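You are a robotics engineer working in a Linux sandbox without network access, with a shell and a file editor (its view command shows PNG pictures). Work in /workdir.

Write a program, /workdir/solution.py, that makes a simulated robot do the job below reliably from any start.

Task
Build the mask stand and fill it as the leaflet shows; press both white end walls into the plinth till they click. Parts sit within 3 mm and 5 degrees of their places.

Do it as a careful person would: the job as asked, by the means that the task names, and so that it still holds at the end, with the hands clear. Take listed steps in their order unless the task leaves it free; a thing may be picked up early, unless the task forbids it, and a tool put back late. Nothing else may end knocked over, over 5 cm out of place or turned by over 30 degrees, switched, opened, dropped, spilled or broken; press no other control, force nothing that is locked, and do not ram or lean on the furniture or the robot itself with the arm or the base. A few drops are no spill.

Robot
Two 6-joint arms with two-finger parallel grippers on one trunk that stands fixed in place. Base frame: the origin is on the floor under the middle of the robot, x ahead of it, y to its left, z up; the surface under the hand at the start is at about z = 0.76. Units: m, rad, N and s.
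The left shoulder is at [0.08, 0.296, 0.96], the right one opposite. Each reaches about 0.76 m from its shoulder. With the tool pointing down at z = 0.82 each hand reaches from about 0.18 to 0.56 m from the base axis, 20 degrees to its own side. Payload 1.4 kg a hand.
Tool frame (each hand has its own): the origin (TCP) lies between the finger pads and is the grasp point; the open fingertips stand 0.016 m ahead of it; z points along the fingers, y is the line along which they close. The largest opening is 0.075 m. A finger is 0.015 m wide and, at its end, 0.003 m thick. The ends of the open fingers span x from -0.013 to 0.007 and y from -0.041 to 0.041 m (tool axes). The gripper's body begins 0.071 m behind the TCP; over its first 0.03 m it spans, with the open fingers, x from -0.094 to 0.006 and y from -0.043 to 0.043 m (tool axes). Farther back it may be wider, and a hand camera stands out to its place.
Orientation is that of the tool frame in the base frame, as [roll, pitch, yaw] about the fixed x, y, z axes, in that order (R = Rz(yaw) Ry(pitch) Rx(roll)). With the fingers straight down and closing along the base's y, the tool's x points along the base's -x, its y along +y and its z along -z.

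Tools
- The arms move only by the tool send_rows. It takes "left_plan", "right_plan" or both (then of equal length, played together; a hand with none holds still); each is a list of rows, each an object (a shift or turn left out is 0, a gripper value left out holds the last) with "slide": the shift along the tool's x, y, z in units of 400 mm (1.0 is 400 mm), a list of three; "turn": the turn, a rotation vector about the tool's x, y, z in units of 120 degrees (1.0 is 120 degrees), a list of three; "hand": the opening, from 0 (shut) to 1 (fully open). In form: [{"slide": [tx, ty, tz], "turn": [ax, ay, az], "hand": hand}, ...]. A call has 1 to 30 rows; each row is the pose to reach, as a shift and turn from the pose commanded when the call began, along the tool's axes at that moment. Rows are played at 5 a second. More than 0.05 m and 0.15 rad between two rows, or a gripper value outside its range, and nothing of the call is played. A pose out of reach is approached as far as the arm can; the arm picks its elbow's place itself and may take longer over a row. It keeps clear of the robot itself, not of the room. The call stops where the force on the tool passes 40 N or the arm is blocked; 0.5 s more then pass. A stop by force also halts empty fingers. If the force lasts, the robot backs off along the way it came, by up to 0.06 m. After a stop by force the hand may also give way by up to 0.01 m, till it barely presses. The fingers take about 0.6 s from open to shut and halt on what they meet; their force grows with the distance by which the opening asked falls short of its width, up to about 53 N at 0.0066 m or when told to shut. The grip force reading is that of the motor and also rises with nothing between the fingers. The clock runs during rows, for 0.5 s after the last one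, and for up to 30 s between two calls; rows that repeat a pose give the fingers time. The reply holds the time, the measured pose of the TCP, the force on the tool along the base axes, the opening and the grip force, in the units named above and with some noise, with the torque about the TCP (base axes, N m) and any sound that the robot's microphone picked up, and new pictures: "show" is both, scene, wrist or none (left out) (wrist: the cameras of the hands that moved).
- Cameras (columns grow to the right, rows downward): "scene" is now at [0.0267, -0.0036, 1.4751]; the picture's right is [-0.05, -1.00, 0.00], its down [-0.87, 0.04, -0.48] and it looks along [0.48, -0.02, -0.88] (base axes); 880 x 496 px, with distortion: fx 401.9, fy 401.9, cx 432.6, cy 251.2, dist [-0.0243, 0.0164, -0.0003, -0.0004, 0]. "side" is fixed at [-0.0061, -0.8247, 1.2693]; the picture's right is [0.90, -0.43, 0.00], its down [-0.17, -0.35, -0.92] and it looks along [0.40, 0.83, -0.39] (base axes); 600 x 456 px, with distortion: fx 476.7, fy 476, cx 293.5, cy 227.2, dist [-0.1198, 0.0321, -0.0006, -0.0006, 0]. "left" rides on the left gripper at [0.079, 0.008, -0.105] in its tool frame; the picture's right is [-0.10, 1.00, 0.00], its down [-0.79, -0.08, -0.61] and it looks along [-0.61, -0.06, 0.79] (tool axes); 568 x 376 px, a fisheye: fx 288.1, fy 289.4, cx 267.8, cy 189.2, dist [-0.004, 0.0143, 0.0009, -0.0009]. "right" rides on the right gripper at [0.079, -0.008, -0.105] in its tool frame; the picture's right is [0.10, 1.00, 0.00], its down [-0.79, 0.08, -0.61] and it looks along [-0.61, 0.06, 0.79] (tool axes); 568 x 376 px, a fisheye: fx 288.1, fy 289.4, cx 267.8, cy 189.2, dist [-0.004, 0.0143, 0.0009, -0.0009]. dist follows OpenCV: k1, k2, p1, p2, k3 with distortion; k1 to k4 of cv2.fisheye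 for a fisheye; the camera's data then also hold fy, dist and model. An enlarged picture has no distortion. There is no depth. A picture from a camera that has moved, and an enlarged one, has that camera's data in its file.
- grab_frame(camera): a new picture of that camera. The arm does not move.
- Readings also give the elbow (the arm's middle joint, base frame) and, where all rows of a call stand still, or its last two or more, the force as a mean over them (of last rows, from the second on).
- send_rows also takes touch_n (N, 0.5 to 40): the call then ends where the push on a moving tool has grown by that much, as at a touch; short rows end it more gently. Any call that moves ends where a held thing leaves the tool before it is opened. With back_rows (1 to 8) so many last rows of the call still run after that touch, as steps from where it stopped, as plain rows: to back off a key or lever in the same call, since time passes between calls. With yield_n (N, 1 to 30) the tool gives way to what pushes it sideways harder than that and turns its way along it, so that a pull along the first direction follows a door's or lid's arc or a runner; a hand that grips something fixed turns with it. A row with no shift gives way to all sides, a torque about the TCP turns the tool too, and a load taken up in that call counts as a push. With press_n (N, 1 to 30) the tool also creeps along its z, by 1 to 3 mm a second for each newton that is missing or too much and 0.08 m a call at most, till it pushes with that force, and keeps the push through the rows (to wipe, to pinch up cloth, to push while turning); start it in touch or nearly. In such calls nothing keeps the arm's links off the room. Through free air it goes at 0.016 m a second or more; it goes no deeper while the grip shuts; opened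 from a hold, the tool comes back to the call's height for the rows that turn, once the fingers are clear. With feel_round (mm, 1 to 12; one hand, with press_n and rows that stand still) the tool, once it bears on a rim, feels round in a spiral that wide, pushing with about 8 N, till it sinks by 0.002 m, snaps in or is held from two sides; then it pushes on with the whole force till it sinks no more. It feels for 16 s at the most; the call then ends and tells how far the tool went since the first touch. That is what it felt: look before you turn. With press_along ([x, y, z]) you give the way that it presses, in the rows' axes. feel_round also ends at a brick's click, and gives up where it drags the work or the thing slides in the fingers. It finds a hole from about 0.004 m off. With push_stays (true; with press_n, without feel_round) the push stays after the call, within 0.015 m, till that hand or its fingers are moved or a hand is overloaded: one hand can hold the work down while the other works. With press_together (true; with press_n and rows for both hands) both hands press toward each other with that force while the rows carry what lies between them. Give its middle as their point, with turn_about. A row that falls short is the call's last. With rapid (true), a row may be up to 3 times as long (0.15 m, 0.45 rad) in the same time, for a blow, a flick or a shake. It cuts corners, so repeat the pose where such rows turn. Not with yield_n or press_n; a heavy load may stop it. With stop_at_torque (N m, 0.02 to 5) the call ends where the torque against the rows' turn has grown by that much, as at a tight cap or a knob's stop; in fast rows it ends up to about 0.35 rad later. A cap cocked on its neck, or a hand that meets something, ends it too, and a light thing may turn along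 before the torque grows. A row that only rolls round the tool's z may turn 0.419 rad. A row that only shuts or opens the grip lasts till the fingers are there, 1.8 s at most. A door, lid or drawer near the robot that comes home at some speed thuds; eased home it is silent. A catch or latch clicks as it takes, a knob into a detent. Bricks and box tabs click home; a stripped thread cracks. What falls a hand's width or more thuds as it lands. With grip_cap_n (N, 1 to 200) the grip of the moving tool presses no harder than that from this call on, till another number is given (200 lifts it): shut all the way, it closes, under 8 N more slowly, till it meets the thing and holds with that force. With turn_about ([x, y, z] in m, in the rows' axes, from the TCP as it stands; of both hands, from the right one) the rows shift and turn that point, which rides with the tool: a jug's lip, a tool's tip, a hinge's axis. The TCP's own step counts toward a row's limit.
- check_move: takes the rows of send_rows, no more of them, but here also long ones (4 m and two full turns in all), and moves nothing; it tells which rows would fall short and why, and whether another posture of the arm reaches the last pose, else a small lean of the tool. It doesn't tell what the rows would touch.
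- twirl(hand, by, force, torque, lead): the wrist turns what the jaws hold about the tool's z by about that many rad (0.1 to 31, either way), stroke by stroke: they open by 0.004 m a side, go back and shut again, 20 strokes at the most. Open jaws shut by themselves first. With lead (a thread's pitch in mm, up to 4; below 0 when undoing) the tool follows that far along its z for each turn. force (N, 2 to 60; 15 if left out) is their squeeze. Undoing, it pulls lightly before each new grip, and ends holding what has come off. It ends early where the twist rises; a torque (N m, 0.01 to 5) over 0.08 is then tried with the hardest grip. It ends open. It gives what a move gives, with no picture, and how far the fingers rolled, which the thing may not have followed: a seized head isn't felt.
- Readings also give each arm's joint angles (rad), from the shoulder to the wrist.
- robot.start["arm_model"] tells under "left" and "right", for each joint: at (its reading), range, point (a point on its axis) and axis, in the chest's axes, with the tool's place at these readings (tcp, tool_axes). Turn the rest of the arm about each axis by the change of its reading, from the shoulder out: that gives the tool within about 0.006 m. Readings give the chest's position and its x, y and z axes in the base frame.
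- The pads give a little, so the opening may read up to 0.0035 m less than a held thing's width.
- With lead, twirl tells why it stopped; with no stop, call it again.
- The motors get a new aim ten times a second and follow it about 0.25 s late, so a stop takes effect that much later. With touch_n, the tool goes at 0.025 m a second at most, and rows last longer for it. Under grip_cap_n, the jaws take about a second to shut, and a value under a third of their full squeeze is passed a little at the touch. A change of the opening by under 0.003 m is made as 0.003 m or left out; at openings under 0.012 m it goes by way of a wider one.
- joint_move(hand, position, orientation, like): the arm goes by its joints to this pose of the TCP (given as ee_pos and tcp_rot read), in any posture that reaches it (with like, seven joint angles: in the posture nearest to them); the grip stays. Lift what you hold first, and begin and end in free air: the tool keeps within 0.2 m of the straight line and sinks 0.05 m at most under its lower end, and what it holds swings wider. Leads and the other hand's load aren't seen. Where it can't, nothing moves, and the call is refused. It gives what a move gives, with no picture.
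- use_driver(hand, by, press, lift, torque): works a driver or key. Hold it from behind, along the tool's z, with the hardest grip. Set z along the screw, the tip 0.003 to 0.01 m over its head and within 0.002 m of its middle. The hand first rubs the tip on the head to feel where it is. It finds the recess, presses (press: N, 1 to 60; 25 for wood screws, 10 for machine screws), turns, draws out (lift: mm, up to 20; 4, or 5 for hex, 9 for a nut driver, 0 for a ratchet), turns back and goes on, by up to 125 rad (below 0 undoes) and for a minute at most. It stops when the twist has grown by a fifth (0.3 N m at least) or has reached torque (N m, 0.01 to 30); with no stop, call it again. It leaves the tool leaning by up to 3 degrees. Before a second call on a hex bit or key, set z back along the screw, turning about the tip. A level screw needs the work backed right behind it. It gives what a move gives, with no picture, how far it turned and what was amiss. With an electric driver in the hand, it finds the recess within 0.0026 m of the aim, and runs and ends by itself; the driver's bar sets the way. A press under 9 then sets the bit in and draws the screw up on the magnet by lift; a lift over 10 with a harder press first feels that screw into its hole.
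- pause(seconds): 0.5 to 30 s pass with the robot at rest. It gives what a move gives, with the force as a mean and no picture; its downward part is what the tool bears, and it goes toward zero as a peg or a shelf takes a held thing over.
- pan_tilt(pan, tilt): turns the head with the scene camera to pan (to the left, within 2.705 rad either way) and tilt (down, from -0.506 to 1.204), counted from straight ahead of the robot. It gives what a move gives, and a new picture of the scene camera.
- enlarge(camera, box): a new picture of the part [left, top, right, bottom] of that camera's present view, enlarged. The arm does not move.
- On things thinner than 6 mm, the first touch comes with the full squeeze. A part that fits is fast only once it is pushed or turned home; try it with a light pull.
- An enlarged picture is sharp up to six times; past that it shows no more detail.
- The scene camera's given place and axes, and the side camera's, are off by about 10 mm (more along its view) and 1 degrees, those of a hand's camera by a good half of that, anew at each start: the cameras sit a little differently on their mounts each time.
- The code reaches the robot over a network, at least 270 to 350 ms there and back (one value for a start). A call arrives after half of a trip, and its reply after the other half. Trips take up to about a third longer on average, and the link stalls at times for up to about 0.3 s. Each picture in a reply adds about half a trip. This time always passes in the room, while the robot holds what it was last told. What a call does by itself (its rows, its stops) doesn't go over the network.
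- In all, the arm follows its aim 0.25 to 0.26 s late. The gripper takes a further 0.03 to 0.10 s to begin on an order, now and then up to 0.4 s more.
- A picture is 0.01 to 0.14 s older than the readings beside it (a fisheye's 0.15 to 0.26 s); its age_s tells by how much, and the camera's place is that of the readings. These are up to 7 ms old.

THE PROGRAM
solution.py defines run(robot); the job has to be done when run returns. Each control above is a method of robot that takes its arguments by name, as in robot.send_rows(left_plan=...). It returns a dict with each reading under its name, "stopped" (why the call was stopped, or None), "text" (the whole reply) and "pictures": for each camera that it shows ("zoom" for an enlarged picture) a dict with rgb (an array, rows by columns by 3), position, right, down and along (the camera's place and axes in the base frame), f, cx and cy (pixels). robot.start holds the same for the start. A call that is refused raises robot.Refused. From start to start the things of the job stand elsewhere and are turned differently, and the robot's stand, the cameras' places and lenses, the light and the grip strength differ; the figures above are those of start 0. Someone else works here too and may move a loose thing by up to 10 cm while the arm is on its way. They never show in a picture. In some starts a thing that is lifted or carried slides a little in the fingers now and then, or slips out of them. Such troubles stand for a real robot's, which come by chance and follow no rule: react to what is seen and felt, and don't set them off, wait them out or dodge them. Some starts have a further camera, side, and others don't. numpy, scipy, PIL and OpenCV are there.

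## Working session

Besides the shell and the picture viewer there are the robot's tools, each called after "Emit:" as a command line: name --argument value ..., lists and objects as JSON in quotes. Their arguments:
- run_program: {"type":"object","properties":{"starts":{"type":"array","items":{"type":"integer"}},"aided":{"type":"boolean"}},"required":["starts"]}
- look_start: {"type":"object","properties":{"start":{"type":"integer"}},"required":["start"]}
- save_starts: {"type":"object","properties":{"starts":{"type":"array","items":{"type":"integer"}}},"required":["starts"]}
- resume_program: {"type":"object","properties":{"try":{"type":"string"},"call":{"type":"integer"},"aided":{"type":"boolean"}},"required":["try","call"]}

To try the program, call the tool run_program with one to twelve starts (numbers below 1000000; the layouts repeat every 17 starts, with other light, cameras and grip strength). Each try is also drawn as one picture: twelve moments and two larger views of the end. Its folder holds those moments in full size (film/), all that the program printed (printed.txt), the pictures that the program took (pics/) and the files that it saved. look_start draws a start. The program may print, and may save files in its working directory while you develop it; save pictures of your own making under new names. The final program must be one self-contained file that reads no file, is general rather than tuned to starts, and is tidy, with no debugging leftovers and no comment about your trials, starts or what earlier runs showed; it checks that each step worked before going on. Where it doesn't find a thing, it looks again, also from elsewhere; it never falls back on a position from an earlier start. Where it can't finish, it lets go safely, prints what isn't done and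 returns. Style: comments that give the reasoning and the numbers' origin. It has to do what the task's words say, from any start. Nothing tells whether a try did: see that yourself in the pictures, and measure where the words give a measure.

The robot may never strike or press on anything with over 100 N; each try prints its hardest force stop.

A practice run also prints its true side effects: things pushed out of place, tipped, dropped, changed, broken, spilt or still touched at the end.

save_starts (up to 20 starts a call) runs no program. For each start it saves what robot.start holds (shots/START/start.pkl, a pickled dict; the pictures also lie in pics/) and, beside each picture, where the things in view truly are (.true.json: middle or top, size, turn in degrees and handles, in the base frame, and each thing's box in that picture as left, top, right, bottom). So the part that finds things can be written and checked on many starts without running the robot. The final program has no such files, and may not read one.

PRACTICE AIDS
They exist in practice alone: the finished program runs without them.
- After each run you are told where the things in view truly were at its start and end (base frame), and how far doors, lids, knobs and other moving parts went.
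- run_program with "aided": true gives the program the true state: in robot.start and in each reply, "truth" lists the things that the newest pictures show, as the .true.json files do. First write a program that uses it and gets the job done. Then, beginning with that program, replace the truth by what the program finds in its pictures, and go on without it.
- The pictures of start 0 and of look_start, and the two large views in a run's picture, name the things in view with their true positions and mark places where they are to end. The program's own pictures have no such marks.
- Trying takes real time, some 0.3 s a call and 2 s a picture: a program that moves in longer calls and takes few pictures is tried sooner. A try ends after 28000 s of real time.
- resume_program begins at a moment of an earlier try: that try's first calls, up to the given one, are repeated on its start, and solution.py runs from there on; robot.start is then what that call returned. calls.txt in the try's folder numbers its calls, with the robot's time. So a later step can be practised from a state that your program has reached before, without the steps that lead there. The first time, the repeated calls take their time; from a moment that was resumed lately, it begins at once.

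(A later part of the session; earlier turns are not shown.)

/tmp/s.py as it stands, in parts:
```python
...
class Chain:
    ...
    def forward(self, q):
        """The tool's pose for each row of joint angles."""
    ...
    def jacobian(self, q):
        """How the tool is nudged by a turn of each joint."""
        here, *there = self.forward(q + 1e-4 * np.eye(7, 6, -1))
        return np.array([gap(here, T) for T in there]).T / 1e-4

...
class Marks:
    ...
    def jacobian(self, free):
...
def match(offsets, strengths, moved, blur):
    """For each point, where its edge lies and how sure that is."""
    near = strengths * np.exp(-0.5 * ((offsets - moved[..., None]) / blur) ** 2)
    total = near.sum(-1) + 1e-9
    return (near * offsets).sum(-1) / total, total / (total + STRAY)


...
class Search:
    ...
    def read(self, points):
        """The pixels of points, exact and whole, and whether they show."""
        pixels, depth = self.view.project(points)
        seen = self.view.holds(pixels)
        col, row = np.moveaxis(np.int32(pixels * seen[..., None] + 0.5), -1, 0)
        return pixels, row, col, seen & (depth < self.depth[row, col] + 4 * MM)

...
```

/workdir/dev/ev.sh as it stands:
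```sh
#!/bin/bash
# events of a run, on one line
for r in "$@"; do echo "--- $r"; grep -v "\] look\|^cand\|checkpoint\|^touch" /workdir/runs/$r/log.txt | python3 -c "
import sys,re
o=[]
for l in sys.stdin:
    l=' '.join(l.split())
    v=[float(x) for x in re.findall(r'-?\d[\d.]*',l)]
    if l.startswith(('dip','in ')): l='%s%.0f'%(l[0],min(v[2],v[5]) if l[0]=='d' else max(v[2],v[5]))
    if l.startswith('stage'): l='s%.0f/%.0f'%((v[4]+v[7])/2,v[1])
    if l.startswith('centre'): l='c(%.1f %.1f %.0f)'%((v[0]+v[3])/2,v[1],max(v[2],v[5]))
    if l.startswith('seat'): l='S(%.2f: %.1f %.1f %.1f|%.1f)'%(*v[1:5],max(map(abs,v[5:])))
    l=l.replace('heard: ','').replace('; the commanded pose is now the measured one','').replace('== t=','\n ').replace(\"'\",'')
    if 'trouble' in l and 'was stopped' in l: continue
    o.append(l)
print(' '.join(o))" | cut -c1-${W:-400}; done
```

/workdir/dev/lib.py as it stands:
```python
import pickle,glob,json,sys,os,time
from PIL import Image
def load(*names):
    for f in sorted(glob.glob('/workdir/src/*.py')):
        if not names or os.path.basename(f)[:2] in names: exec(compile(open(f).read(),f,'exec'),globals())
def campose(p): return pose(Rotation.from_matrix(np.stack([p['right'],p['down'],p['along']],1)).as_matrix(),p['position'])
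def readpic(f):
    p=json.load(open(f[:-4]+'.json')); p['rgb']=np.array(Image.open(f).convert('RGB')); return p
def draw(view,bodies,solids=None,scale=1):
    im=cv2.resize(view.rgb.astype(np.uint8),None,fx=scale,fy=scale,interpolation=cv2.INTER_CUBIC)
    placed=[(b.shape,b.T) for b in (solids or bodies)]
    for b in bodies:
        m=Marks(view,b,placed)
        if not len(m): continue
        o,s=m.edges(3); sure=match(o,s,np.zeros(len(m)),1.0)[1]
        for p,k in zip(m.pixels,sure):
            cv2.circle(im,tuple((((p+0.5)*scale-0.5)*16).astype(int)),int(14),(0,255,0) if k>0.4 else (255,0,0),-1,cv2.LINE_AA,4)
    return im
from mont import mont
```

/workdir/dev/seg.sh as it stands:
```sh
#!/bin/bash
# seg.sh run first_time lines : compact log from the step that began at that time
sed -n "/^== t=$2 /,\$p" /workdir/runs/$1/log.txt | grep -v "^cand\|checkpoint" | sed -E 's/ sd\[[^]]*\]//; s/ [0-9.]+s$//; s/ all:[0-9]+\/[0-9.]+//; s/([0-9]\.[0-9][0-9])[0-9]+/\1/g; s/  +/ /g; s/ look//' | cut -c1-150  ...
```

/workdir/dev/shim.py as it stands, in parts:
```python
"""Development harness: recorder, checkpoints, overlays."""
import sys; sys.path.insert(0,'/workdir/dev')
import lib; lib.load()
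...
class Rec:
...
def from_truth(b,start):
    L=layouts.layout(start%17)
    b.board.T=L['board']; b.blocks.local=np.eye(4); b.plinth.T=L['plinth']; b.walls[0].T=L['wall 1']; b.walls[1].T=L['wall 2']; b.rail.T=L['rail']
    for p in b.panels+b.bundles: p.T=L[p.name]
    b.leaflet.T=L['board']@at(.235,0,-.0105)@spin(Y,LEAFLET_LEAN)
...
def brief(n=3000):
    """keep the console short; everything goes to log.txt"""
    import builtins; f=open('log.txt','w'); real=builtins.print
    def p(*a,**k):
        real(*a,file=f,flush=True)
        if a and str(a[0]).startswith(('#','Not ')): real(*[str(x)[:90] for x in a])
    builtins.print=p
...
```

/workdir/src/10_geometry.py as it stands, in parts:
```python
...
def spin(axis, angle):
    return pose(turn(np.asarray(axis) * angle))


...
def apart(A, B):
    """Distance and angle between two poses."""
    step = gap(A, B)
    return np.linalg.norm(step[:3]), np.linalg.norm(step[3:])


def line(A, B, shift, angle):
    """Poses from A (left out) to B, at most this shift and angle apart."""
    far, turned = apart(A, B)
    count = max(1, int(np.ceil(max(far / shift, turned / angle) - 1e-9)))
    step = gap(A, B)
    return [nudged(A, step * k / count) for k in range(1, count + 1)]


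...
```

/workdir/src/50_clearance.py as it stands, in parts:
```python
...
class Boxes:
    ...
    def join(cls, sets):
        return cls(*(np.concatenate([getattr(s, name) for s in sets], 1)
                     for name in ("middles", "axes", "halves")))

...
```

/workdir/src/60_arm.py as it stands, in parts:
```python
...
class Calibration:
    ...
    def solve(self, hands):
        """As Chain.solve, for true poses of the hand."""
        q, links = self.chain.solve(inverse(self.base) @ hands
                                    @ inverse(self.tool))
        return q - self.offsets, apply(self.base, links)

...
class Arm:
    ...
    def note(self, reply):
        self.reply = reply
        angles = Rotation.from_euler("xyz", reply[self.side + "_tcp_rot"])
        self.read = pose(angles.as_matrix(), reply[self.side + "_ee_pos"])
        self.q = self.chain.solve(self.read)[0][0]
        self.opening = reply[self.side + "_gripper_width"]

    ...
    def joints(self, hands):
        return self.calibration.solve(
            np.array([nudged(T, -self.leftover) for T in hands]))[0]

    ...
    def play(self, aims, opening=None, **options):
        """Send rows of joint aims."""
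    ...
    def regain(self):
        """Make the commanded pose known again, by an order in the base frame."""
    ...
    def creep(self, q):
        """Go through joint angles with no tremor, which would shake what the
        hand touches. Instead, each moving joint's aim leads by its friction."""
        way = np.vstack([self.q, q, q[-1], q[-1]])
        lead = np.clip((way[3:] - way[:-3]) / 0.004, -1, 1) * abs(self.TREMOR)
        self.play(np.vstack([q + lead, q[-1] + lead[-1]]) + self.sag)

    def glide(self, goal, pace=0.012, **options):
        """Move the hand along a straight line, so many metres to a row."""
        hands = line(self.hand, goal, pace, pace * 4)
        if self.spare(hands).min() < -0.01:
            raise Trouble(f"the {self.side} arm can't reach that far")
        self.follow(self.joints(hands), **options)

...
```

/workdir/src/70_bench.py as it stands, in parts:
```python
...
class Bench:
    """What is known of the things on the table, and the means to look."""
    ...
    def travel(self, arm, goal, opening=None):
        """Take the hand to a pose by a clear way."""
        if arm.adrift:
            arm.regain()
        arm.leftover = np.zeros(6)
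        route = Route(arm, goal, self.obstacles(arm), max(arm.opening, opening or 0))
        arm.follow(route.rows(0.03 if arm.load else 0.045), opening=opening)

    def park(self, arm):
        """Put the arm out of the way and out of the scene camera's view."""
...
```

Emit:
run_program --starts '[55,57]'

```text
start 55: the program ran to its end; ended at 511 s after 169 calls; force stops 0; side effects: none; picture: runs/028_start55/film.png
truly, at the start (base frame, m): green panel middle [0.4, 0.267, 0.794], turned -90.0 degrees; orange panel middle [0.455, 0.267, 0.8], turned -90.0 degrees; blue panel middle [0.51, 0.267, 0.806], turned -90.0 degrees; yellow mask bundle middle [0.573, 0.265, 0.813], turned -90.0 degrees; blue mask bundle middle [0.653, 0.167, 0.817], turned 68.0 degrees; header rail middle [0.361, -0.144, 0.793], turned 91.0 degrees; grooved end wall middle [0.455, -0.16, 0.836], turned -90.0 degrees; grooved end wall middle [0.455, -0.245, 0.836], turned -90.0 degrees; mask stand plinth middle [0.475, 0.02, 0.782], turned -90.0 degrees; grey parts board middle [0.515, 0.03, 0.773], turned -90.0 degrees; wet wipe pack middle [0.434, 0.538, 0.785], turned -40.0 degrees; travel wipe sachet middle [0.453, 0.588, 0.815], turned -78.0 degrees; kitchen scale tare button middle [0.654, -0.505, 0.779], slid to -0.0 (shut 0.0, open 0.002)
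truly, at the end (base frame, m): green panel middle [0.4, 0.267, 0.794], turned -90.0 degrees; orange panel middle [0.455, 0.267, 0.8], turned -90.0 degrees; blue panel middle [0.51, 0.267, 0.806], turned -90.0 degrees; yellow mask bundle middle [0.573, 0.265, 0.813], turned -90.0 degrees; blue mask bundle middle [0.653, 0.167, 0.817], turned 68.0 degrees; header rail middle [0.361, -0.144, 0.793], turned 91.0 degrees; grooved end wall middle [0.455, -0.16, 0.836], turned -90.0 degrees; grooved end wall middle [0.48, 0.118, 0.845], turned -99.0 degrees; wet wipe pack middle [0.434, 0.538, 0.785], turned -40.0 degrees; travel wipe sachet middle [0.453, 0.588, 0.815], turned -78.0 degrees; travel wipe sachet middle [0.383, 0.716, 0.766], turned -126.0 degrees; wet wipe pack middle [0.514, 0.609, 0.785], turned -37.0 degrees; travel wipe sachet middle [0.403, 0.747, 0.778], turned -114.0 degrees; wet wipe pack middle [0.602, 0.559, 0.836], turned -7.0 degrees; kitchen scale tare button middle [0.654, -0.505, 0.779], slid to -0.0 (shut 0.0, open 0.002)
truly, parts that move: kitchen scale tare button slides from 0 (shut) to 2 (open) mm: -0 at the start, -0 to -0 on the way, -0 at the end
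Not finished: the left wall does not sit in its place.
Not done: the left wall is not in its place.
Not done: the right wall is not in its place.
Not done: the blue panel is not in its place.
Not done: the orange panel is not in its place.
Not done: the green panel is not in its place.
Not done: the yellow bundle is not in its place.
Not done: the blue bundle is not in its place.
Not done: the header rail is not in its place.
Not done: not both walls were heard to click and stay so.
# end t=511 real=620 calls=169

start 57: the program ran to its end; ended at 359 s after 132 calls; force stops 0; side effects: none; picture: runs/028_start57/film.png
truly, at the start (base frame, m): green panel middle [0.35, 0.217, 0.794], turned -90.0 degrees; orange panel middle [0.405, 0.217, 0.8], turned -90.0 degrees; blue panel middle [0.46, 0.218, 0.806], turned -90.0 degrees; yellow mask bundle middle [0.527, 0.175, 0.813], turned 85.0 degrees; blue mask bundle middle [0.587, 0.215, 0.817], turned -90.0 degrees; header rail middle [0.553, -0.051, 0.793], turned -86.0 degrees; grooved end wall middle [0.405, -0.21, 0.836], turned -90.0 degrees; grooved end wall middle [0.405, -0.295, 0.836], turned -90.0 degrees; mask stand plinth middle [0.425, -0.03, 0.782], turned -90.0 degrees; grey parts board middle [0.465, -0.02, 0.773], turned -90.0 degrees; wet wipe pack middle [0.384, 0.488, 0.785], turned -40.0 degrees; travel wipe sachet middle [0.403, 0.538, 0.815], turned -78.0 degrees; wet wipe pack middle [0.552, 0.509, 0.836], turned -7.0 degrees; wet wipe pack middle [0.464, 0.559, 0.785], turned -37.0 degrees
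truly, at the end (base frame, m): green panel middle [0.35, 0.218, 0.794], turned -90.0 degrees; orange panel middle [0.405, 0.218, 0.8], turned -90.0 degrees; blue panel middle [0.46, 0.218, 0.806], turned -90.0 degrees; yellow mask bundle middle [0.527, 0.175, 0.813], turned 85.0 degrees; blue mask bundle middle [0.587, 0.215, 0.817], turned -90.0 degrees; header rail middle [0.553, -0.051, 0.793], turned -86.0 degrees; grooved end wall middle [0.424, -0.128, 0.844], turned -90.0 degrees; grooved end wall middle [0.424, 0.068, 0.844], turned -90.0 degrees; travel wipe sachet middle [0.403, 0.538, 0.815], turned -78.0 degrees; wet wipe pack middle [0.384, 0.488, 0.785], turned -40.0 degrees; wet wipe pack middle [0.464, 0.559, 0.785], turned -37.0 degrees; travel wipe sachet middle [0.333, 0.666, 0.766], turned -126.0 degrees; travel wipe sachet middle [0.353, 0.697, 0.778], turned -114.0 degrees; wet wipe pack middle [0.552, 0.509, 0.836], turned -7.0 degrees; wet wipe pack middle [0.547, 0.648, 0.834], turned -165.0 degrees; wet wipe pack middle [0.514, 0.656, 0.785], turned -33.0 degrees
truly, parts that move: kitchen scale tare button slides from 0 (shut) to 2 (open) mm: -0 at the start, -0 to -0 on the way, -0 at the end
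Not finished: walls only.
Not done: the blue panel is not in its place.
Not done: the orange panel is not in its place.
Not done: the green panel is not in its place.
Not done: the yellow bundle is not in its place.
Not done: the blue bundle is not in its place.
Not done: the header rail is not in its place.
# end t=359 real=344 calls=132
```

```bash
cd /workdir; W=300 dev/ev.sh 028_start55 028_start57 | grep -v "^$"; sed -E 's/ +/ /g; s/\| 0.0 0.0 0.0\]//; s/ q \[[^]]*\]//' runs/028_start55/trace.txt | awk '$1>=27 && $1<=75' | cut -c1-150
```

```text
--- 028_start55
2 l f q [-0.68 -0.06 1.68 1.27 1.55 -0.07] move [-854 -154 86 -183 -7 -240] err [-2 5 -1 -1 1 0] sag [ 1 -2 0 0 0 0] [0.1 0.9 -1.1 | -0.1 0.2 0.1] 4 r f q [-0.68 -0.06 1.68 1.27 1.55 -0.07] move [-295 -171 0 -99 -39 313] err [ 1 1 3 0 -1 1] sag [-1 -1 -1 0 0 0] [-0.1 0.8 -1.2 | 0.2 0.2 0.0] 7 l f q 
 57 [left wall] 14 r f q [-0.62 -0.07 1.68 1.27 1.57 -0.12] move [-1127 -20 -368 648 20 -73] err [ 2 -1 0 -2 3 2] sag [-2 -2 -1 0 -1 0] [0.5 -0.1 0.1 | -0.2 -0.0 -0.0] plan left wall 2.2 16 r f q [ 0.2 -0.03 2.21 0.1 1.74 0.06] move [ 827 44 527 -1165 180 181] err [-4 0 4 -2 -4 0] sag [-1 -1 -3 1 1 
 353 [left wall] 117 r f q [-0.64 -0.29 1.65 1.16 1.56 -0.14] move [-1598 -1232 822 410 -815 -857] err [ 2 -10 3 -7 6 -1] sag [ 0 -6 -7 -7 4 0] [-0.5 -0.2 2.3 | -0.7 -0.5 -0.0] foot [247.9 -449.3 991.1 | 0.0 0.0 0.0] 120 r f q [0.94 1.03 0.65 0.91 2.31 0.74] move [ 1581 1310 -1000 -252 754 876] err 
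--- 028_start57
2 l f q [-0.68 -0.06 1.68 1.27 1.55 -0.07] move [-877 -177 20 -94 -8 -260] err [ 1 -1 3 -2 1 3] sag [ 0 0 -1 1 -1 -1] [0.1 -0.1 -0.5 | 0.0 0.0 0.1] 5 r f q [-0.68 -0.06 1.67 1.27 1.55 -0.07] move [-1427 -315 186 -123 -25 -811] err [-3 5 -2 0 -5 -4] sag [ 1 -2 1 0 2 2] [0.5 -0.8 -0.6 | 0.2 -0.0 0.1] 
 64 [left wall] 18 r f q [-0.63 -0.07 1.68 1.33 1.57 -0.11] move [-1126 219 -564 662 -14 -125] err [ 0 0 -1 3 1 -2] sag [-1 -2 -1 0 0 2] [-0.6 0.1 0.0 | 0.0 0.2 0.1] plan left wall 1.3 20 r f q [ 0.04 0.05 1.96 0.66 1.59 -0.04] move [ 667 121 278 -665 19 59] err [ 1 -1 2 0 2 4] sag [-1 -1 -2 0 -1 1]
 203 [right wall] plan right wall 0.9 69 r f q [0.25 0.36 1.54 1.12 1.62 0.17] move [ 893 441 -146 -192 36 282] err [ 0 -4 -1 -5 8 3] sag [ 0 -5 -3 0 0 1] [1.8 -0.8 1.3 | -0.3 -0.7 -0.2] 72 r f q [0.25 0.45 1.67 0.9 1.61 0.16] move [ -7 96 129 -210 -7 -9] err [ 0 -8 1 -1 0 0] sag [ 0 -1 -3 0 0 1] [0
```

```bash
cd /workdir; sed -i 's/grep -v "\\] look/grep -v "^[0-9]\\|\\] look/' dev/ev.sh; sed -i 's/grep -v "^cand/grep -v "^[0-9]\\|^cand/' dev/seg.sh; cat > dev/tr.sh <<'E'
#!/bin/bash
# tr.sh run from to : trace of the moves between two calls
grep -E "^[0-9]|^dip|^in |^stage|^floor|^trouble" /workdir/runs/$1/log.txt | sed -E 's/ +/ /g; s/ \| 0.0 0.0 0.0\]//; s/ q \[[^]]*\]//; s/\[ /[/g' | awk -v a=$2 -v b=$3 '/^[0-9]/{n=$1} n>=a && n<=b' | sed -E 's/ move \[[^]]*\]//' | cut -c1-130
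E
chmod +x dev/tr.sh; W=300 dev/ev.sh 028_start55 028_start57; dev/tr.sh 028_start55 27 62
```

```text
--- 028_start55

 57 [left wall] plan left wall 2.2 d-0 d-2 i5 d-1 d2 d2 d1 d-1 d-2 i4 d-2 trouble the left wall does not go in 
 353 [left wall] d5 d4 d-5 i-6 [157] stopped in row 5 (right hand): the arm was blocked blocked 20 [0.9, 2.0, 1.2] click None S(0.79: -0.3 -0.3 -2.1|1.7) trouble the left wall does not sit in its place Not finished: the left wall does not sit in its place. Not done: the left wall is not in its place
--- 028_start57

 64 [left wall] plan left wall 1.3 d-3 i1 d-7 i-11 [60] snap click 28 S(0.92: 0.0 0.1 0.7|0.6) 
 203 [right wall] plan right wall 0.9 d-6 i-12 [96] stopped in row 5 (right hand): the arm was blocked blocked 44 [0.3, 0.2, 1.0] click None S(0.94: 0.8 -0.8 -0.7|0.7) [113] stopped in row 5 (left hand): the arm was blocked (hand on something outside) blocked 28 [-0.1, 0.4, 1.3] again right wall Non
28 r f err [-1 3 0 5 -5 1] sag [0 -4 -5 -9 3 -2] [-0.9 -0.4 -2.3 | -0.1 0.5 0.1] foot [488.6 103.4 810.2
31 r f err [-2 1 11 -6 -3 -4] sag [1 -4 -10 -6 4 0] [0.0 -1.5 -3.7 | -0.3 0.3 0.1] foot [495.8 101.2 797.7
34 r f err [1 9 -6 -2 0 0] sag [0 -8 -8 -6 4 -1] [0.2 1.2 -2.8 | -0.0 0.0 0.0] foot [496.6 104.7 796.5
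35 r f err [0 3 2 -3 -4 0] sag [0 -9 -9 -4 6 0] [-0.4 0.5 -2.3 | -0.0 0.2 0.1] foot [495.7 104.1 797.0
36 r f err [0 5 -1 3 -3 0] sag [0 -11 -8 -5 7 0] [-0.7 -0.1 -2.7 | -0.2 0.3 0.1] foot [495.1 103.1 796.6
37 r f err [0 2 -1 3 1 -2] sag [0 -12 -8 -7 7 0] [-0.3 -0.4 -0.8 | -0.3 0.1 0.1] foot [496.0 102.7 798.5
38 r f err [1 -3 1 2 2 -1] sag [0 -11 -8 -8 6 1] [-0.5 -0.4 1.4 | -0.1 -0.1 0.0] foot [496.1 103.0 800.7
39 r f! err [-1 -3 -12 -5 3 -1] sag [0 -11 -8 -8 6 1] [2.8 1.8 6.2 | 0.8 -0.7 -0.1] foot [500.8 106.7 796.6
dip [3.15 -9.89 8.85 3.48 -10.27 -0.4 ]
40 r f! err [2 0 17 -16 0 1] sag [0 -11 -8 -8 6 1] [-1.0 0.8 -4.5 | -0.0 0.0 0.1] foot [495.3 104.4 797.8
43 r f err [1 2 4 1 2 2] sag [-1 -12 -10 -8 5 0] [-0.7 -0.8 -2.5 | -0.3 0.1 -0.1] foot [495.3 102.2 796.8
44 r f err [0 0 -6 2 -3 0] sag [0 -12 -8 -9 6 0] [0.3 0.8 1.4 | 0.3 -0.0 0.1] foot [496.7 104.9 800.8
45 r f err [0 3 -3 7 -1 0] sag [0 -13 -7 -12 7 0] [-0.6 -0.7 -1.4 | -0.3 0.3 0.0] foot [495.2 102.3 797.9
46 r f err [0 -4 4 -10 0 0] sag [0 -11 -8 -7 6 0] [1.0 1.0 2.0 | 0.5 -0.3 -0.0] foot [498.1 105.4 801.4
47 r f err [0 -3 13 -12 -2 0] sag [0 -10 -14 -2 7 0] [-0.2 0.5 -1.6 | 0.2 -0.0 0.1] foot [496.2 104.4 797.8
48 r f! err [1 1 -15 10 0 -2] sag [0 -10 -14 -2 7 0] [0.3 0.9 3.9 | 0.1 -0.1 0.1] foot [496.9 104.7 794.3
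dip [1.23 -6.23 5.83 1. -6.52 -2.23]
49 r f! err [-1 -2 -10 -2 5 1] sag [0 -10 -14 -2 7 0] [2.4 1.2 5.2 | 0.6 -0.7 -0.2] foot [490.2 106.2 795.8
50 r f! err [0 -10 -15 0 13 1] sag [0 -10 -14 -2 7 0] [3.4 0.9 11.8 | 0.8 -1.4 -0.4] foot [496.7 106.1 795.3
in [3.82 -5.14 4.53 3.66 -5.18 1.29]
53 r f! err [0 3 -11 4 -1 -4] sag [0 -10 -14 -2 7 0] [0.7 0.7 1.8 | 0.0 -0.1 0.1] foot [497.4 104.0 804.2
56 r f err [-1 -5 -8 11 0 1] sag [0 -8 -10 -6 7 0] [0.3 -0.9 4.4 | 0.1 -0.1 -0.1] foot [496.8 103.0 803.8
57 r f err [1 -3 -4 -2 2 0] sag [0 -6 -9 -5 6 0] [0.7 1.1 3.6 | 0.4 -0.4 -0.0] foot [498.0 105.5 803.0
58 r f err [2 4 -10 16 -1 2] sag [-1 -8 -4 -13 7 -1] [-1.9 -0.1 -0.1 | -0.3 0.4 0.1] foot [493.7 103.1 799.3
59 r f err [-1 0 3 -5 0 -2] sag [0 -8 -6 -10 7 0] [0.8 -0.1 -0.4 | 0.0 -0.1 0.0] foot [497.3 103.6 799.0
60 r f! err [1 -11 4 -3 4 2] sag [0 -8 -6 -10 7 0] [0.3 0.4 5.8 | 0.5 -0.5 -0.1] foot [497.7 104.9 796.3
dip [1.11 -6.97 8.18 1.41 -7.32 -0.66]
61 r f! err [0 2 -3 3 4 2] sag [0 -8 -6 -10 7 0] [0.2 -0.4 -0.1 | -0.1 -0.1 -0.2] foot [496.6 103.0 802.3
```

```bash
cd /workdir; cat > solution.py <<'E'
import sys; sys.path.insert(0,'/workdir/dev')
import shim; from shim import *
def run(robot):
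    brief(); b=Bench(Rec(robot)); rng=np.random.default_rng(1)
    for a in b.arms: b.park(a)
    a=b.right; T=a.TREMOR; res=[]
    for name,q in (('near',[.25,.2,1.6,1.2,1.6,.17]),('far',[.97,.7,1.0,.6,2.41,.69]),('farther',[.9,.9,.65,.85,2.3,.74])):
        q=np.array(q); H=a.chain.forward(q)[0]; H[2,3]=max(H[2,3],1.0); q=a.chain.solve(H)[0][0]
        b.travel(a,H); go=lambda x,n=3:a.play(np.array([x]*n))
        r=[]
        for s in (1,-1,1,-1):
            go(q+s*.05*np.sign(T)); a.play(q+np.outer(np.linspace(.04,0,9),s*np.sign(T))); r.append(a.q-q)
        r=np.array(r); sag=-r.mean(0); dead=abs(r[::2].mean(0)-r[1::2].mean(0))/2
        print('#',name,q.round(1),'dead',(dead*1e3).round(),'sag',(sag*1e3).round())
        def fade(hi,lo,n,hold=1):
            s=np.r_[np.linspace(hi,lo,n),0]; s*=(-1)**np.arange(len(s))[::-1]
            return np.repeat(s,hold)
        for v,s,U in (('A',fade(2.4,.8,10),T),('B',fade(4,1,14),T),('C',fade(2.2,.8,8,2),T),('D',fade(2.4,.8,10),dead*np.sign(T))):
            e=[]
            for k in range(8):
                d=rng.choice([-1,1],6)*.04
                a.play(q+sag+np.vstack([d,d,d*.75,d*.5,d*.25,np.outer(s,U)])); e.append(a.q-q)
            e=np.array(e); J=a.chain.jacobian(q); res.append((name,v,e))
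            print('#',v,'sd',(e.std(0)*1e3).round(1),'mm',((e@J.T)[:,:3].std(0)*1e3).round(1),'mean',((e@J.T)[:,:3].mean(0)*1e3).round(1))
        # closed loop
        for k in range(4):
            d=rng.choice([-1,1],6); go(q+sag+d*.04); aim=q+sag-d*dead*.7; way=-d; out=[]
            a.play(np.linspace(q+sag+d*.04,aim,5))
            for n in range(5):
                err=q-a.q; out.append('%.1f'%(np.linalg.norm((J@err)[:3])*1e3))
                back=(err*way<-.001); way=np.where(back,-way,way)
                aim=aim+err*(abs(err)>.0005)*.9+back*way*dead*1.6; go(aim,2)
            print('# E',' '.join(out),((q-a.q)*1e3).round(1))
E
```

```text
(no output)
```

Emit:
run_program --starts '[55,57]'

```text
start 55: the program ran to its end; ended at 634 s after 211 calls; force stops 0; side effects: none; picture: runs/029_start55/film.png
truly, at the start (base frame, m): green panel middle [0.4, 0.267, 0.794], turned -90.0 degrees; orange panel middle [0.455, 0.267, 0.8], turned -90.0 degrees; blue panel middle [0.51, 0.267, 0.806], turned -90.0 degrees; yellow mask bundle middle [0.573, 0.265, 0.813], turned -90.0 degrees; blue mask bundle middle [0.653, 0.167, 0.817], turned 68.0 degrees; header rail middle [0.361, -0.144, 0.793], turned 91.0 degrees; grooved end wall middle [0.455, -0.16, 0.836], turned -90.0 degrees; grooved end wall middle [0.455, -0.245, 0.836], turned -90.0 degrees; mask stand plinth middle [0.475, 0.02, 0.782], turned -90.0 degrees; grey parts board middle [0.515, 0.03, 0.773], turned -90.0 degrees; wet wipe pack middle [0.434, 0.538, 0.785], turned -40.0 degrees; travel wipe sachet middle [0.453, 0.588, 0.815], turned -78.0 degrees; kitchen scale tare button middle [0.654, -0.505, 0.779], slid to -0.0 (shut 0.0, open 0.002)
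truly, at the end (base frame, m): green panel middle [0.4, 0.267, 0.794], turned -90.0 degrees; orange panel middle [0.455, 0.267, 0.8], turned -90.0 degrees; blue panel middle [0.51, 0.267, 0.806], turned -90.0 degrees; yellow mask bundle middle [0.573, 0.265, 0.813], turned -90.0 degrees; blue mask bundle middle [0.653, 0.167, 0.817], turned 68.0 degrees; header rail middle [0.361, -0.144, 0.793], turned 91.0 degrees; grooved end wall middle [0.455, -0.16, 0.836], turned -90.0 degrees; grooved end wall middle [0.455, -0.245, 0.836], turned -90.0 degrees; mask stand plinth middle [0.475, 0.02, 0.782], turned -90.0 degrees; grey parts board middle [0.515, 0.03, 0.773], turned -90.0 degrees; wet wipe pack middle [0.434, 0.538, 0.785], turned -40.0 degrees; travel wipe sachet middle [0.453, 0.588, 0.815], turned -78.0 degrees; wet wipe pack middle [0.514, 0.609, 0.785], turned -37.0 degrees; travel wipe sachet middle [0.383, 0.716, 0.766], turned -126.0 degrees; mask stand leaflet middle [0.859, 0.039, 0.893], turned -91.0 degrees; wet wipe pack middle [0.602, 0.559, 0.836], turned -7.0 degrees
truly, parts that move: kitchen scale tare button slides from 0 (shut) to 2 (open) mm: -0 at the start, -0 to -0 on the way, -0 at the end
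# near [0.3 0.2 1.5 1.3 1.6 0.2] dead [ 3. 11.  9. 10. 11.  6.] sag [ 0. -3. -1. -1.  1.  2.]
# A sd [1.  1.4 3.  3.1 1.2 1. ] mm [0.5 0.4 0.5] mean [-0.  -0.3  0.4]
# B sd [0.9 2.  2.3 2.2 1.7 1.8] mm [0.6 0.4 0.3] mean [ 0.4 -0.3  0.2]
# C sd [1.2 2.  4.5 3.5 2.1 2. ] mm [0.7 0.3 0.7] mean [ 0.7 -0.3  0.3]
# D sd [0.8 2.1 1.9 2.1 1.2 0.7] mm [0.5 0.2 0.5] mean [ 0.3 -0.   0.4]
# E 3.4 1.8 1.3 0.5 0.8 [-0.2 -0.4  1.6 -1.4  6.9  3.2]
# E 3.2 1.8 1.1 1.6 1.2 [-1.2 -4.   4.1  0.3 -1.3 -2.8]
# E 1.9 0.8 2.0 1.5 2.0 [ 1.1 -0.6  3.9 -3.7  5.8  3.4]
# E 2.6 2.3 0.9 1.0 1.1 [ 0.7 -2.1  1.   3.5 -1.1  1.1]
# far [1.  0.7 1.  0.6 2.4 0.7] dead [ 5. 19.  8. 12. 13.  8.] sag [-1. -2. -3.  1.  0. -0.]
# A sd [0.7 3.5 3.6 4.9 1.9 1.6] mm [0.5 0.7 2. ] mean [ 0.1 -0.5 -0.4]
# B sd [1.2 2.9 6.5 4.2 1.4 1.3] mm [0.4 0.7 2.3] mean [-0.2 -0.4  0.3]
# C sd [1.1 3.5 3.4 3.8 2.8 2.2] mm [0.5 0.5 1.5] mean [ 0.5 -0.4 -0.7]
# D sd [1.2 3.1 8.2 4.8 0.9 1.7] mm [0.6 1.  1.5] mean [-0.6  0.1  0.2]
# E 4.5 1.7 2.1 1.6 0.9 [-1.3 -4.8  3.3 -3.1 -5.3 -3. ]
# E 2.7 5.1 5.4 3.4 2.8 [-1.9  0.7  1.6  9.6  3.3  9.2]
# E 7.2 3.3 1.9 2.5 2.6 [ 4.5  1.8 -9.7 14.9  6.6  8.1]
# E 0.6 1.8 0.6 3.1 1.5 [ -1.4  -0.6 -10.4   9.5   2.7  -3.7]
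# farther [0.9 0.9 0.7 0.8 2.3 0.7] dead [ 4. 19. 13. 11. 14.  9.] sag [-0. -2. -3.  1. -0.  1.]
# A sd [ 1.2  4.6 13.4  9.   1.1  1.1] mm [0.4 0.8 3.6] mean [-0.4 -0.2 -1.5]
# B sd [ 1.4  4.7 13.3  8.9  2.2  1.8] mm [0.9 0.5 2.3] mean [-0.5 -0.1 -0.5]
# C sd [ 1.   7.  19.3 13.5  1.7  2.4] mm [0.5 0.4 2.9] mean [-0.4  0.2 -1.2]
# D sd [ 0.8  5.  14.4 10.   2.4  1.7] mm [0.4 0.4 2.3] mean [-0.5 -0.3 -0.4]
# E 3.0 2.2 1.5 2.4 3.5 [ -1.8  -3.8  34.6 -16.    3.3   8.8]
# E 5.1 0.8 3.1 1.9 1.1 [ 1.5  2.7 -5.5  1.9  3.2  1. ]
# E 2.6 2.8 4.7 2.2 3.1 [ 2.7 -4.3  0.8 -6.2  5.4 -9.2]
# E 4.4 2.9 2.1 3.2 1.9 [ 2.2 -0.1 14.1 -9.1  6.1  3.8]

start 57: the program ran to its end; ended at 646 s after 212 calls; force stops 0; side effects: none; picture: runs/029_start57/film.png
truly, at the start (base frame, m): green panel middle [0.35, 0.217, 0.794], turned -90.0 degrees; orange panel middle [0.405, 0.217, 0.8], turned -90.0 degrees; blue panel middle [0.46, 0.218, 0.806], turned -90.0 degrees; yellow mask bundle middle [0.527, 0.175, 0.813], turned 85.0 degrees; blue mask bundle middle [0.587, 0.215, 0.817], turned -90.0 degrees; header rail middle [0.553, -0.051, 0.793], turned -86.0 degrees; grooved end wall middle [0.405, -0.21, 0.836], turned -90.0 degrees; grooved end wall middle [0.405, -0.295, 0.836], turned -90.0 degrees; mask stand plinth middle [0.425, -0.03, 0.782], turned -90.0 degrees; grey parts board middle [0.465, -0.02, 0.773], turned -90.0 degrees; wet wipe pack middle [0.384, 0.488, 0.785], turned -40.0 degrees; travel wipe sachet middle [0.403, 0.538, 0.815], turned -78.0 degrees; wet wipe pack middle [0.552, 0.509, 0.836], turned -7.0 degrees; wet wipe pack middle [0.464, 0.559, 0.785], turned -37.0 degrees
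truly, at the end (base frame, m): green panel middle [0.35, 0.217, 0.794], turned -90.0 degrees; orange panel middle [0.405, 0.217, 0.8], turned -90.0 degrees; blue panel middle [0.46, 0.218, 0.806], turned -90.0 degrees; yellow mask bundle middle [0.527, 0.175, 0.813], turned 85.0 degrees; blue mask bundle middle [0.587, 0.215, 0.817], turned -90.0 degrees; header rail middle [0.553, -0.051, 0.793], turned -86.0 degrees; grooved end wall middle [0.405, -0.21, 0.836], turned -90.0 degrees; grooved end wall middle [0.405, -0.295, 0.836], turned -90.0 degrees; travel wipe sachet middle [0.403, 0.538, 0.815], turned -78.0 degrees; wet wipe pack middle [0.384, 0.488, 0.785], turned -40.0 degrees; grey parts board middle [0.465, -0.02, 0.773], turned -90.0 degrees; mask stand plinth middle [0.425, -0.03, 0.782], turned -90.0 degrees; wet wipe pack middle [0.464, 0.559, 0.785], turned -37.0 degrees; travel wipe sachet middle [0.333, 0.666, 0.766], turned -126.0 degrees; wet wipe pack middle [0.552, 0.509, 0.836], turned -7.0 degrees; travel wipe sachet middle [0.353, 0.697, 0.778], turned -114.0 degrees
# near [0.2 0.2 1.5 1.3 1.6 0.2] dead [ 5. 13. 10. 12. 10.  8.] sag [-0. -3.  0. -0. -1. -1.]
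# A sd [1.1 3.1 2.8 1.9 1.1 1.8] mm [0.5 0.3 0.5] mean [-0.3 -0.2  0.2]
# B sd [1.  2.3 2.8 1.8 1.2 1.5] mm [0.5 0.3 0.4] mean [-0.4  0.1  0.1]
# C sd [1.8 2.2 2.6 2.2 1.8 2.5] mm [0.3 0.6 0.6] mean [-0.4  0.1 -0.3]
# D sd [1.4 1.6 2.6 1.6 1.  2.9] mm [0.5 0.5 0.4] mean [-0.9 -0.3 -0. ]
# E 1.7 1.5 1.1 0.7 0.7 [ 5.   1.8 -0.5  5.7  8.6 -3.3]
# E 2.5 0.9 0.7 2.8 1.3 [-5.   1.5 -2.6  1.4 -0.4 -9.4]
# E 0.9 1.5 1.0 1.3 0.7 [-2.9 -4.5  8.7 -6.1 -2.  -2.4]
# E 1.3 1.3 1.6 0.8 1.5 [ 1.8 -1.7  1.4  3.  -4.5  0.3]
# far [1.  0.7 1.  0.6 2.4 0.7] dead [ 6. 21. 11. 12.  9.  5.] sag [ 0. -2. -2.  1. -0.  2.]
# A sd [1.4 3.1 7.6 7.4 2.3 3. ] mm [0.7 0.3 2.2] mean [-0.2  0.3  0.6]
# B sd [1.2 2.1 5.6 5.1 2.5 2.4] mm [0.5 0.5 1.1] mean [-0.   0.5 -0.7]
# C sd [1.1 3.7 8.3 5.8 2.  1.9] mm [0.6 0.5 2.7] mean [-0.   0.2 -1.2]
# D sd [1.5 5.  6.8 7.1 0.9 2.1] mm [0.8 0.8 1.2] mean [ 0.1  0.5 -1.5]
# E 4.4 2.2 2.4 6.5 5.0 [  2.7   3.8 -15.   14.5  -3.5   3.8]
# E 1.9 1.3 1.8 2.1 2.6 [-1.9 11.9  3.2 -8.7  0.7 -3.2]
# E 2.7 2.2 1.2 2.7 2.4 [-1.9 -0.   5.1 -6.2  1.4  1.9]
# E 3.0 0.8 2.0 2.2 1.1 [ 3.2 -2.2 11.6 -4.7  1.3 -3.4]
# farther [0.9 0.9 0.6 0.9 2.3 0.7] dead [ 7. 18.  3.  6. 13.  4.] sag [ 0. -2. -1. -3.  1. -0.]
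# A sd [ 1.1  6.1 16.7  9.8  1.1  1.5] mm [0.6 0.7 3.6] mean [-0.   0.2  1.1]
# B sd [ 1.1  8.4 23.6 14.7  2.   1.8] mm [0.5 0.7 3.8] mean [0.5 0.5 1.1]
# C sd [ 1.4  8.  15.5 10.8  2.6  1.7] mm [0.6 0.7 2.7] mean [ 0.1 -0.  -0.8]
# D sd [ 1.6  7.7 15.9  7.2  1.3  0.8] mm [1.1 0.9 3.1] mean [ 0.   0.5 -0.3]
# E 2.3 4.7 4.4 2.8 3.4 [-2.2 -2.5  5.3 -9.1  1.1  1.5]
# E 1.0 2.6 2.5 2.3 4.4 [ 2.6 -6.7 14.3 -9.4 -3.8 -0.3]
# E 1.0 1.7 1.7 5.0 2.9 [ -1.7  -3.6 -13.3  14.2   3.9   3. ]
# E 0.7 2.0 3.9 0.5 4.7 [  1.3   2.5 -12.2   4.5   1.7   0.8]
```

```bash
cd /workdir; grep -h -o "click [0-9None]*\|again [a-z]* wall [0-9None]*" runs/02[3-8]*/log.txt | sed 's/again .* wall/again/' | sort | uniq -c | tr '\n' ';'; cat > solution.py <<'E'
import sys; sys.path.insert(0,'/workdir/dev')
import shim; from shim import *
def run(robot):
    brief(); rec=Rec(robot); b=Bench(rec); from_truth(b,55)
    for a in b.arms: b.park(a)
    a=b.right
    for name,x,y in (('far',.475,.02),('mid',.475,-.04)):
      for mode in ('ramp','slow','pressn')[:3 if name=='far' else 1]:
        H=at(x,y,.7925+.018)@spin(Z,35*DEG)@spin(Y,-15*DEG)@DOWN
        b.travel(a,at(z=.03)@H,0); a.creep(a.joints(line(a.hand,at(z=-.006)@H,.003,.01)))
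        rest=a.q+a.sag; lever=a.chain.jacobian(a.q).T@np.r_[-Z,0,0,0]/a.STIFFNESS; f=0
        print('#',name,mode,'q',a.q.round(2),'mm/N',(a.chain.jacobian(a.q)@lever)[:3]*1e3)
        try:
            for g in ((12,20,24,28,32,36,40) if mode=='ramp' else (12,20) if mode=='pressn' else (12,20,22,24,26,28,30,32,34,36,38,40)):
                a.play(rest+np.outer(np.r_[np.linspace(f,g,4)[1:],g,g] if mode!='slow' or g<21 else [g],lever)); f=g
                if g>12: print('#',g,a.reply['right_contact_force'],'lead %.0f mm %.0f deg'%tuple(np.array(apart(a.order,a.read))/[MM,DEG]),(a.read[:3,3]*1e3).round())
            if mode=='pressn':
                for _ in range(2):
                    r=rec.send_rows(right_plan=[{}]*10,press_n=30,press_along=(a.order[:3,:3].T@-Z).tolist()); a.note(r); a.adrift=True
                    print('#',r['right_contact_force'],r['stopped'],(a.read[:3,3]*1e3).round()); print(r['text'])
        except Trouble as e: print('#',g,e); print(a.reply['text'])
        if a.adrift: a.regain()
        a.play(np.array([rest]*3)); a.glide(at(z=.04)@H)
E
```

```text
      1 again 12;     13 again 20;      6 again 28;      1 again 36;      2 again 44;     19 again None;      5 click ;      5 click 20;     18 click 28;      6 click 36;      5 click None;
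```

Emit:
run_program --starts '[55]'

```text
start 55: the program ran to its end; ended at 132 s after 52 calls; force stops 0; side effects: none; picture: runs/030_start55/film.png
truly, at the start (base frame, m): green panel middle [0.4, 0.267, 0.794], turned -90.0 degrees; orange panel middle [0.455, 0.267, 0.8], turned -90.0 degrees; blue panel middle [0.51, 0.267, 0.806], turned -90.0 degrees; yellow mask bundle middle [0.573, 0.265, 0.813], turned -90.0 degrees; blue mask bundle middle [0.653, 0.167, 0.817], turned 68.0 degrees; header rail middle [0.361, -0.144, 0.793], turned 91.0 degrees; grooved end wall middle [0.455, -0.16, 0.836], turned -90.0 degrees; grooved end wall middle [0.455, -0.245, 0.836], turned -90.0 degrees; mask stand plinth middle [0.475, 0.02, 0.782], turned -90.0 degrees; grey parts board middle [0.515, 0.03, 0.773], turned -90.0 degrees; wet wipe pack middle [0.434, 0.538, 0.785], turned -40.0 degrees; travel wipe sachet middle [0.453, 0.588, 0.815], turned -78.0 degrees; kitchen scale tare button middle [0.654, -0.505, 0.779], slid to -0.0 (shut 0.0, open 0.002)
truly, at the end (base frame, m): green panel middle [0.4, 0.267, 0.794], turned -90.0 degrees; orange panel middle [0.455, 0.267, 0.8], turned -90.0 degrees; blue panel middle [0.51, 0.267, 0.806], turned -90.0 degrees; yellow mask bundle middle [0.573, 0.265, 0.813], turned -90.0 degrees; blue mask bundle middle [0.653, 0.167, 0.817], turned 68.0 degrees; header rail middle [0.361, -0.144, 0.793], turned 91.0 degrees; grooved end wall middle [0.455, -0.16, 0.836], turned -90.0 degrees; grooved end wall middle [0.455, -0.245, 0.836], turned -90.0 degrees; mask stand plinth middle [0.475, 0.02, 0.782], turned -90.0 degrees; grey parts board middle [0.515, 0.03, 0.773], turned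 -90.0 degrees; wet wipe pack middle [0.434, 0.538, 0.785], turned -40.0 degrees; travel wipe sachet middle [0.453, 0.588, 0.815], turned -78.0 degrees; wet wipe pack middle [0.514, 0.609, 0.785], turned -37.0 degrees; travel wipe sachet middle [0.383, 0.716, 0.766], turned -126.0 degrees; mask stand leaflet middle [0.859, 0.039, 0.893], turned -91.0 degrees; wet wipe pack middle [0.602, 0.559, 0.836], turned -7.0 degrees
truly, parts that move: kitchen scale tare button slides from 0 (shut) to 2 (open) mm: -0 at the start, -0 to -0 on the way, -0 at the end
# far ramp q [0.66 1.09 0.83 0.95 1.58 0.05] mm/N [-1.89 -1.45 -4.18]
# 20 [-4.3, -2.3, 17.7] lead 88 mm 13 deg [475.  20. 808.]
# 24 [0.9, 1.3, 22.2] lead 103 mm 15 deg [474.  19. 806.]
# 28 [2.0, 2.0, 26.4] lead 120 mm 18 deg [473.  19. 805.]
# 32 the right arm was stopped: stopped in row 5 (right hand): the arm was blocked (hand on som
# far slow q [0.66 1.08 0.84 0.94 1.58 0.05] mm/N [-1.92 -1.48 -4.2 ]
# 20 [-1.1, 0.6, 17.2] lead 86 mm 13 deg [475.  20. 809.]
# 22 [-3.5, -3.0, 19.2] lead 94 mm 14 deg [474.  21. 808.]
# 24 [-0.7, -0.1, 20.9] lead 103 mm 15 deg [474.  21. 807.]
# 26 [1.4, 0.7, 23.2] lead 110 mm 16 deg [473.  20. 806.]
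# 28 [1.8, 1.3, 24.9] lead 118 mm 18 deg [473.  20. 805.]
# 30 [0.4, 0.8, 26.1] lead 127 mm 18 deg [473.  19. 805.]
# 32 [-0.3, -0.4, 27.9] lead 131 mm 19 deg [471.  18. 800.]
# 34 [-5.4, -5.1, 2.6] lead 153 mm 23 deg [478.  22. 811.]
# 36 [0.2, -1.1, 6.2] lead 162 mm 24 deg [477.  23. 811.]
# 38 [-6.4, -4.3, 7.5] lead 170 mm 25 deg [477.  22. 810.]
# 40 [-2.4, -1.2, 8.9] lead 178 mm 27 deg [477.  22. 810.]
# far pressn q [0.66 0.85 0.89 0.81 1.58 0.05] mm/N [-2.6  -2.01 -6.18]
# 20 [-5.1, -4.2, -0.8] lead 121 mm 20 deg [478.  24. 935.]
# [-2.7, -0.6, 1.3] None [493.  36. 884.]
# [-6.5, -5.9, -0.2] None [505.  46. 821.]
# mid ramp q [ 0.56  0.91  1.17  0.79  1.56 -0.05] mm/N [-2.04 -1.27 -3.69]
# 20 [0.6, -0.2, 17.2] lead 80 mm 12 deg [475. -40. 808.]
# 24 [0.0, 0.0, 21.5] lead 96 mm 14 deg [475. -40. 807.]
# 28 [1.3, 0.8, 26.1] lead 109 mm 17 deg [472. -40. 805.]
# 32 [1.8, 1.6, 27.6] lead 121 mm 19 deg [471. -41. 800.]
# 36 the right arm was stopped: stopped in row 5 (right hand): the arm was blocked (hand on som
```

```bash
cd /workdir; grep -v "^[0-9]\|^#" runs/030_start55/log.txt | grep -i "stop\|command\|block" | cut -c1-250 | head; cat > solution.py <<'E'
import sys; sys.path.insert(0,'/workdir/dev')
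import shim; from shim import *
def run(robot):
    brief(); rec=Rec(robot); b=Bench(rec); from_truth(b,55)
    for a in b.arms: b.park(a)
    a=b.right; x,y=.475,.02
    def say(r): print('#',r['right_contact_force'],(a.read[:3,3]*1e3).round(),r['time'],r['stopped']); print('T',[l for l in r['text'].split('\n') if not re.match('(left|right|chest|head|time)',l)])
    for mode in ('pressn','onlyn','slow'):
        H=at(x,y,.7925+.018)@spin(Z,35*DEG)@spin(Y,-15*DEG)@DOWN
        b.travel(a,at(z=.03)@H,0); a.creep(a.joints(line(a.hand,at(z=-.006)@H,.003,.01)))
        rest=a.q+a.sag; lever=a.chain.jacobian(a.q).T@np.r_[-Z,0,0,0]/a.STIFFNESS; f=0; print('#',mode)
        try:
            for g in {'pressn':(12,24),'onlyn':(4,),'slow':(12,24,28,30,32,34,36)}[mode]:
                a.play(rest+np.outer(np.r_[np.linspace(f,g,4)[1:],g,g] if g<25 else [g],lever)); f=g
                if g>12: say(a.reply)
            if mode!='slow':
                for _ in range(3):
                    r=rec.send_rows(right_plan=[{}]*10,press_n=30,press_along=((a.order if _==0 else a.read)[:3,:3].T@-Z).tolist()); a.note(r); a.adrift=True; say(r)
        except Trouble as e: print('#',g,e)
        a.regain(); a.play(np.array([rest]*3)); a.glide(at(z=.04)@H)
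E
```

```text
  [12] stopped in row 5 (right hand): the arm was blocked (hand on something outside); the commanded pose is now the measured one
stops so far: 1
stopped in row 5 (right hand): the arm was blocked (hand on something outside); the commanded pose is now the measured one
stops so far: 1
stops so far: 1
  [49] stopped in row 5 (right hand): the arm was blocked (hand on something outside); the commanded pose is now the measured one
stops so far: 2
stopped in row 5 (right hand): the arm was blocked (hand on something outside); the commanded pose is now the measured one
```

Emit:
run_program --starts '[55]'

```text
start 55: the program ran to its end; ended at 90 s after 36 calls; force stops 0; side effects: none; picture: runs/031_start55/film.png
truly, at the start (base frame, m): green panel middle [0.4, 0.267, 0.794], turned -90.0 degrees; orange panel middle [0.455, 0.267, 0.8], turned -90.0 degrees; blue panel middle [0.51, 0.267, 0.806], turned -90.0 degrees; yellow mask bundle middle [0.573, 0.265, 0.813], turned -90.0 degrees; blue mask bundle middle [0.653, 0.167, 0.817], turned 68.0 degrees; header rail middle [0.361, -0.144, 0.793], turned 91.0 degrees; grooved end wall middle [0.455, -0.16, 0.836], turned -90.0 degrees; grooved end wall middle [0.455, -0.245, 0.836], turned -90.0 degrees; mask stand plinth middle [0.475, 0.02, 0.782], turned -90.0 degrees; grey parts board middle [0.515, 0.03, 0.773], turned -90.0 degrees; wet wipe pack middle [0.434, 0.538, 0.785], turned -40.0 degrees; travel wipe sachet middle [0.453, 0.588, 0.815], turned -78.0 degrees; kitchen scale tare button middle [0.654, -0.505, 0.779], slid to -0.0 (shut 0.0, open 0.002)
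truly, at the end (base frame, m): green panel middle [0.4, 0.267, 0.794], turned -90.0 degrees; orange panel middle [0.455, 0.267, 0.8], turned -90.0 degrees; blue panel middle [0.51, 0.267, 0.806], turned -90.0 degrees; yellow mask bundle middle [0.573, 0.265, 0.813], turned -90.0 degrees; blue mask bundle middle [0.653, 0.167, 0.817], turned 68.0 degrees; header rail middle [0.361, -0.144, 0.793], turned 91.0 degrees; grooved end wall middle [0.455, -0.16, 0.836], turned -90.0 degrees; grooved end wall middle [0.455, -0.245, 0.836], turned -90.0 degrees; mask stand plinth middle [0.475, 0.02, 0.782], turned -90.0 degrees; grey parts board middle [0.515, 0.03, 0.773], turned -90.0 degrees; wet wipe pack middle [0.434, 0.538, 0.785], turned -40.0 degrees; travel wipe sachet middle [0.453, 0.588, 0.815], turned -78.0 degrees; wet wipe pack middle [0.514, 0.609, 0.785], turned -37.0 degrees; travel wipe sachet middle [0.383, 0.716, 0.766], turned -126.0 degrees; mask stand leaflet middle [0.859, 0.039, 0.893], turned -91.0 degrees; wet wipe pack middle [0.602, 0.559, 0.836], turned -7.0 degrees
truly, parts that move: kitchen scale tare button slides from 0 (shut) to 2 (open) mm: -0 at the start, -0 to -0 on the way, -0 at the end
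# pressn
# [0.0, -1.4, 21.8] [474.  20. 807.] 30.1 None
# [-3.9, -2.2, 28.7] [472.  19. 802.] 33.0 None
# [3.6, 3.7, 3.1] [476.  21. 812.] 34.8 stopped in row 6 (right hand): the arm was blocked (hand on something outside); the comman
# [0.3, -0.6, 19.7] [476.  22. 809.] 37.8 None
# onlyn
# [-1.3, -0.6, 22.0] [476.  22. 808.] 55.7 None
# [-4.6, -3.4, 27.6] [476.  22. 807.] 58.5 None
# [-7.2, -5.1, 29.2] [476.  22. 806.] 61.3 None
# slow
# [0.4, -0.5, 21.5] [474.  20. 807.] 78.1 None
# [0.8, -0.8, 24.8] [473.  19. 805.] 79.1 None
# [-2.0, -2.2, 26.3] [472.  18. 802.] 80.2 None
# [-2.2, -0.9, 26.7] [471.  17. 799.] 81.4 None
# [5.2, 3.6, 5.0] [479.  21. 812.] 82.9 None
# [4.4, 2.3, 5.9] [478.  21. 811.] 83.9 None
```

```bash
cd /workdir; grep "^T" runs/031_start55/log.txt | cut -c1-330
```

```text
T []
T []
T ['stops so far: 1', 'stopped in row 6 (right hand): the arm was blocked (hand on something outside); the commanded pose is now the measured one']
T ['stops so far: 1']
T ['stops so far: 1']
T ['stops so far: 1']
T ['stops so far: 1']
T ['stops so far: 1']
T ['stops so far: 1']
T ['stops so far: 1']
T ['stops so far: 1']
T ['stops so far: 1']
T ['stops so far: 1']
```

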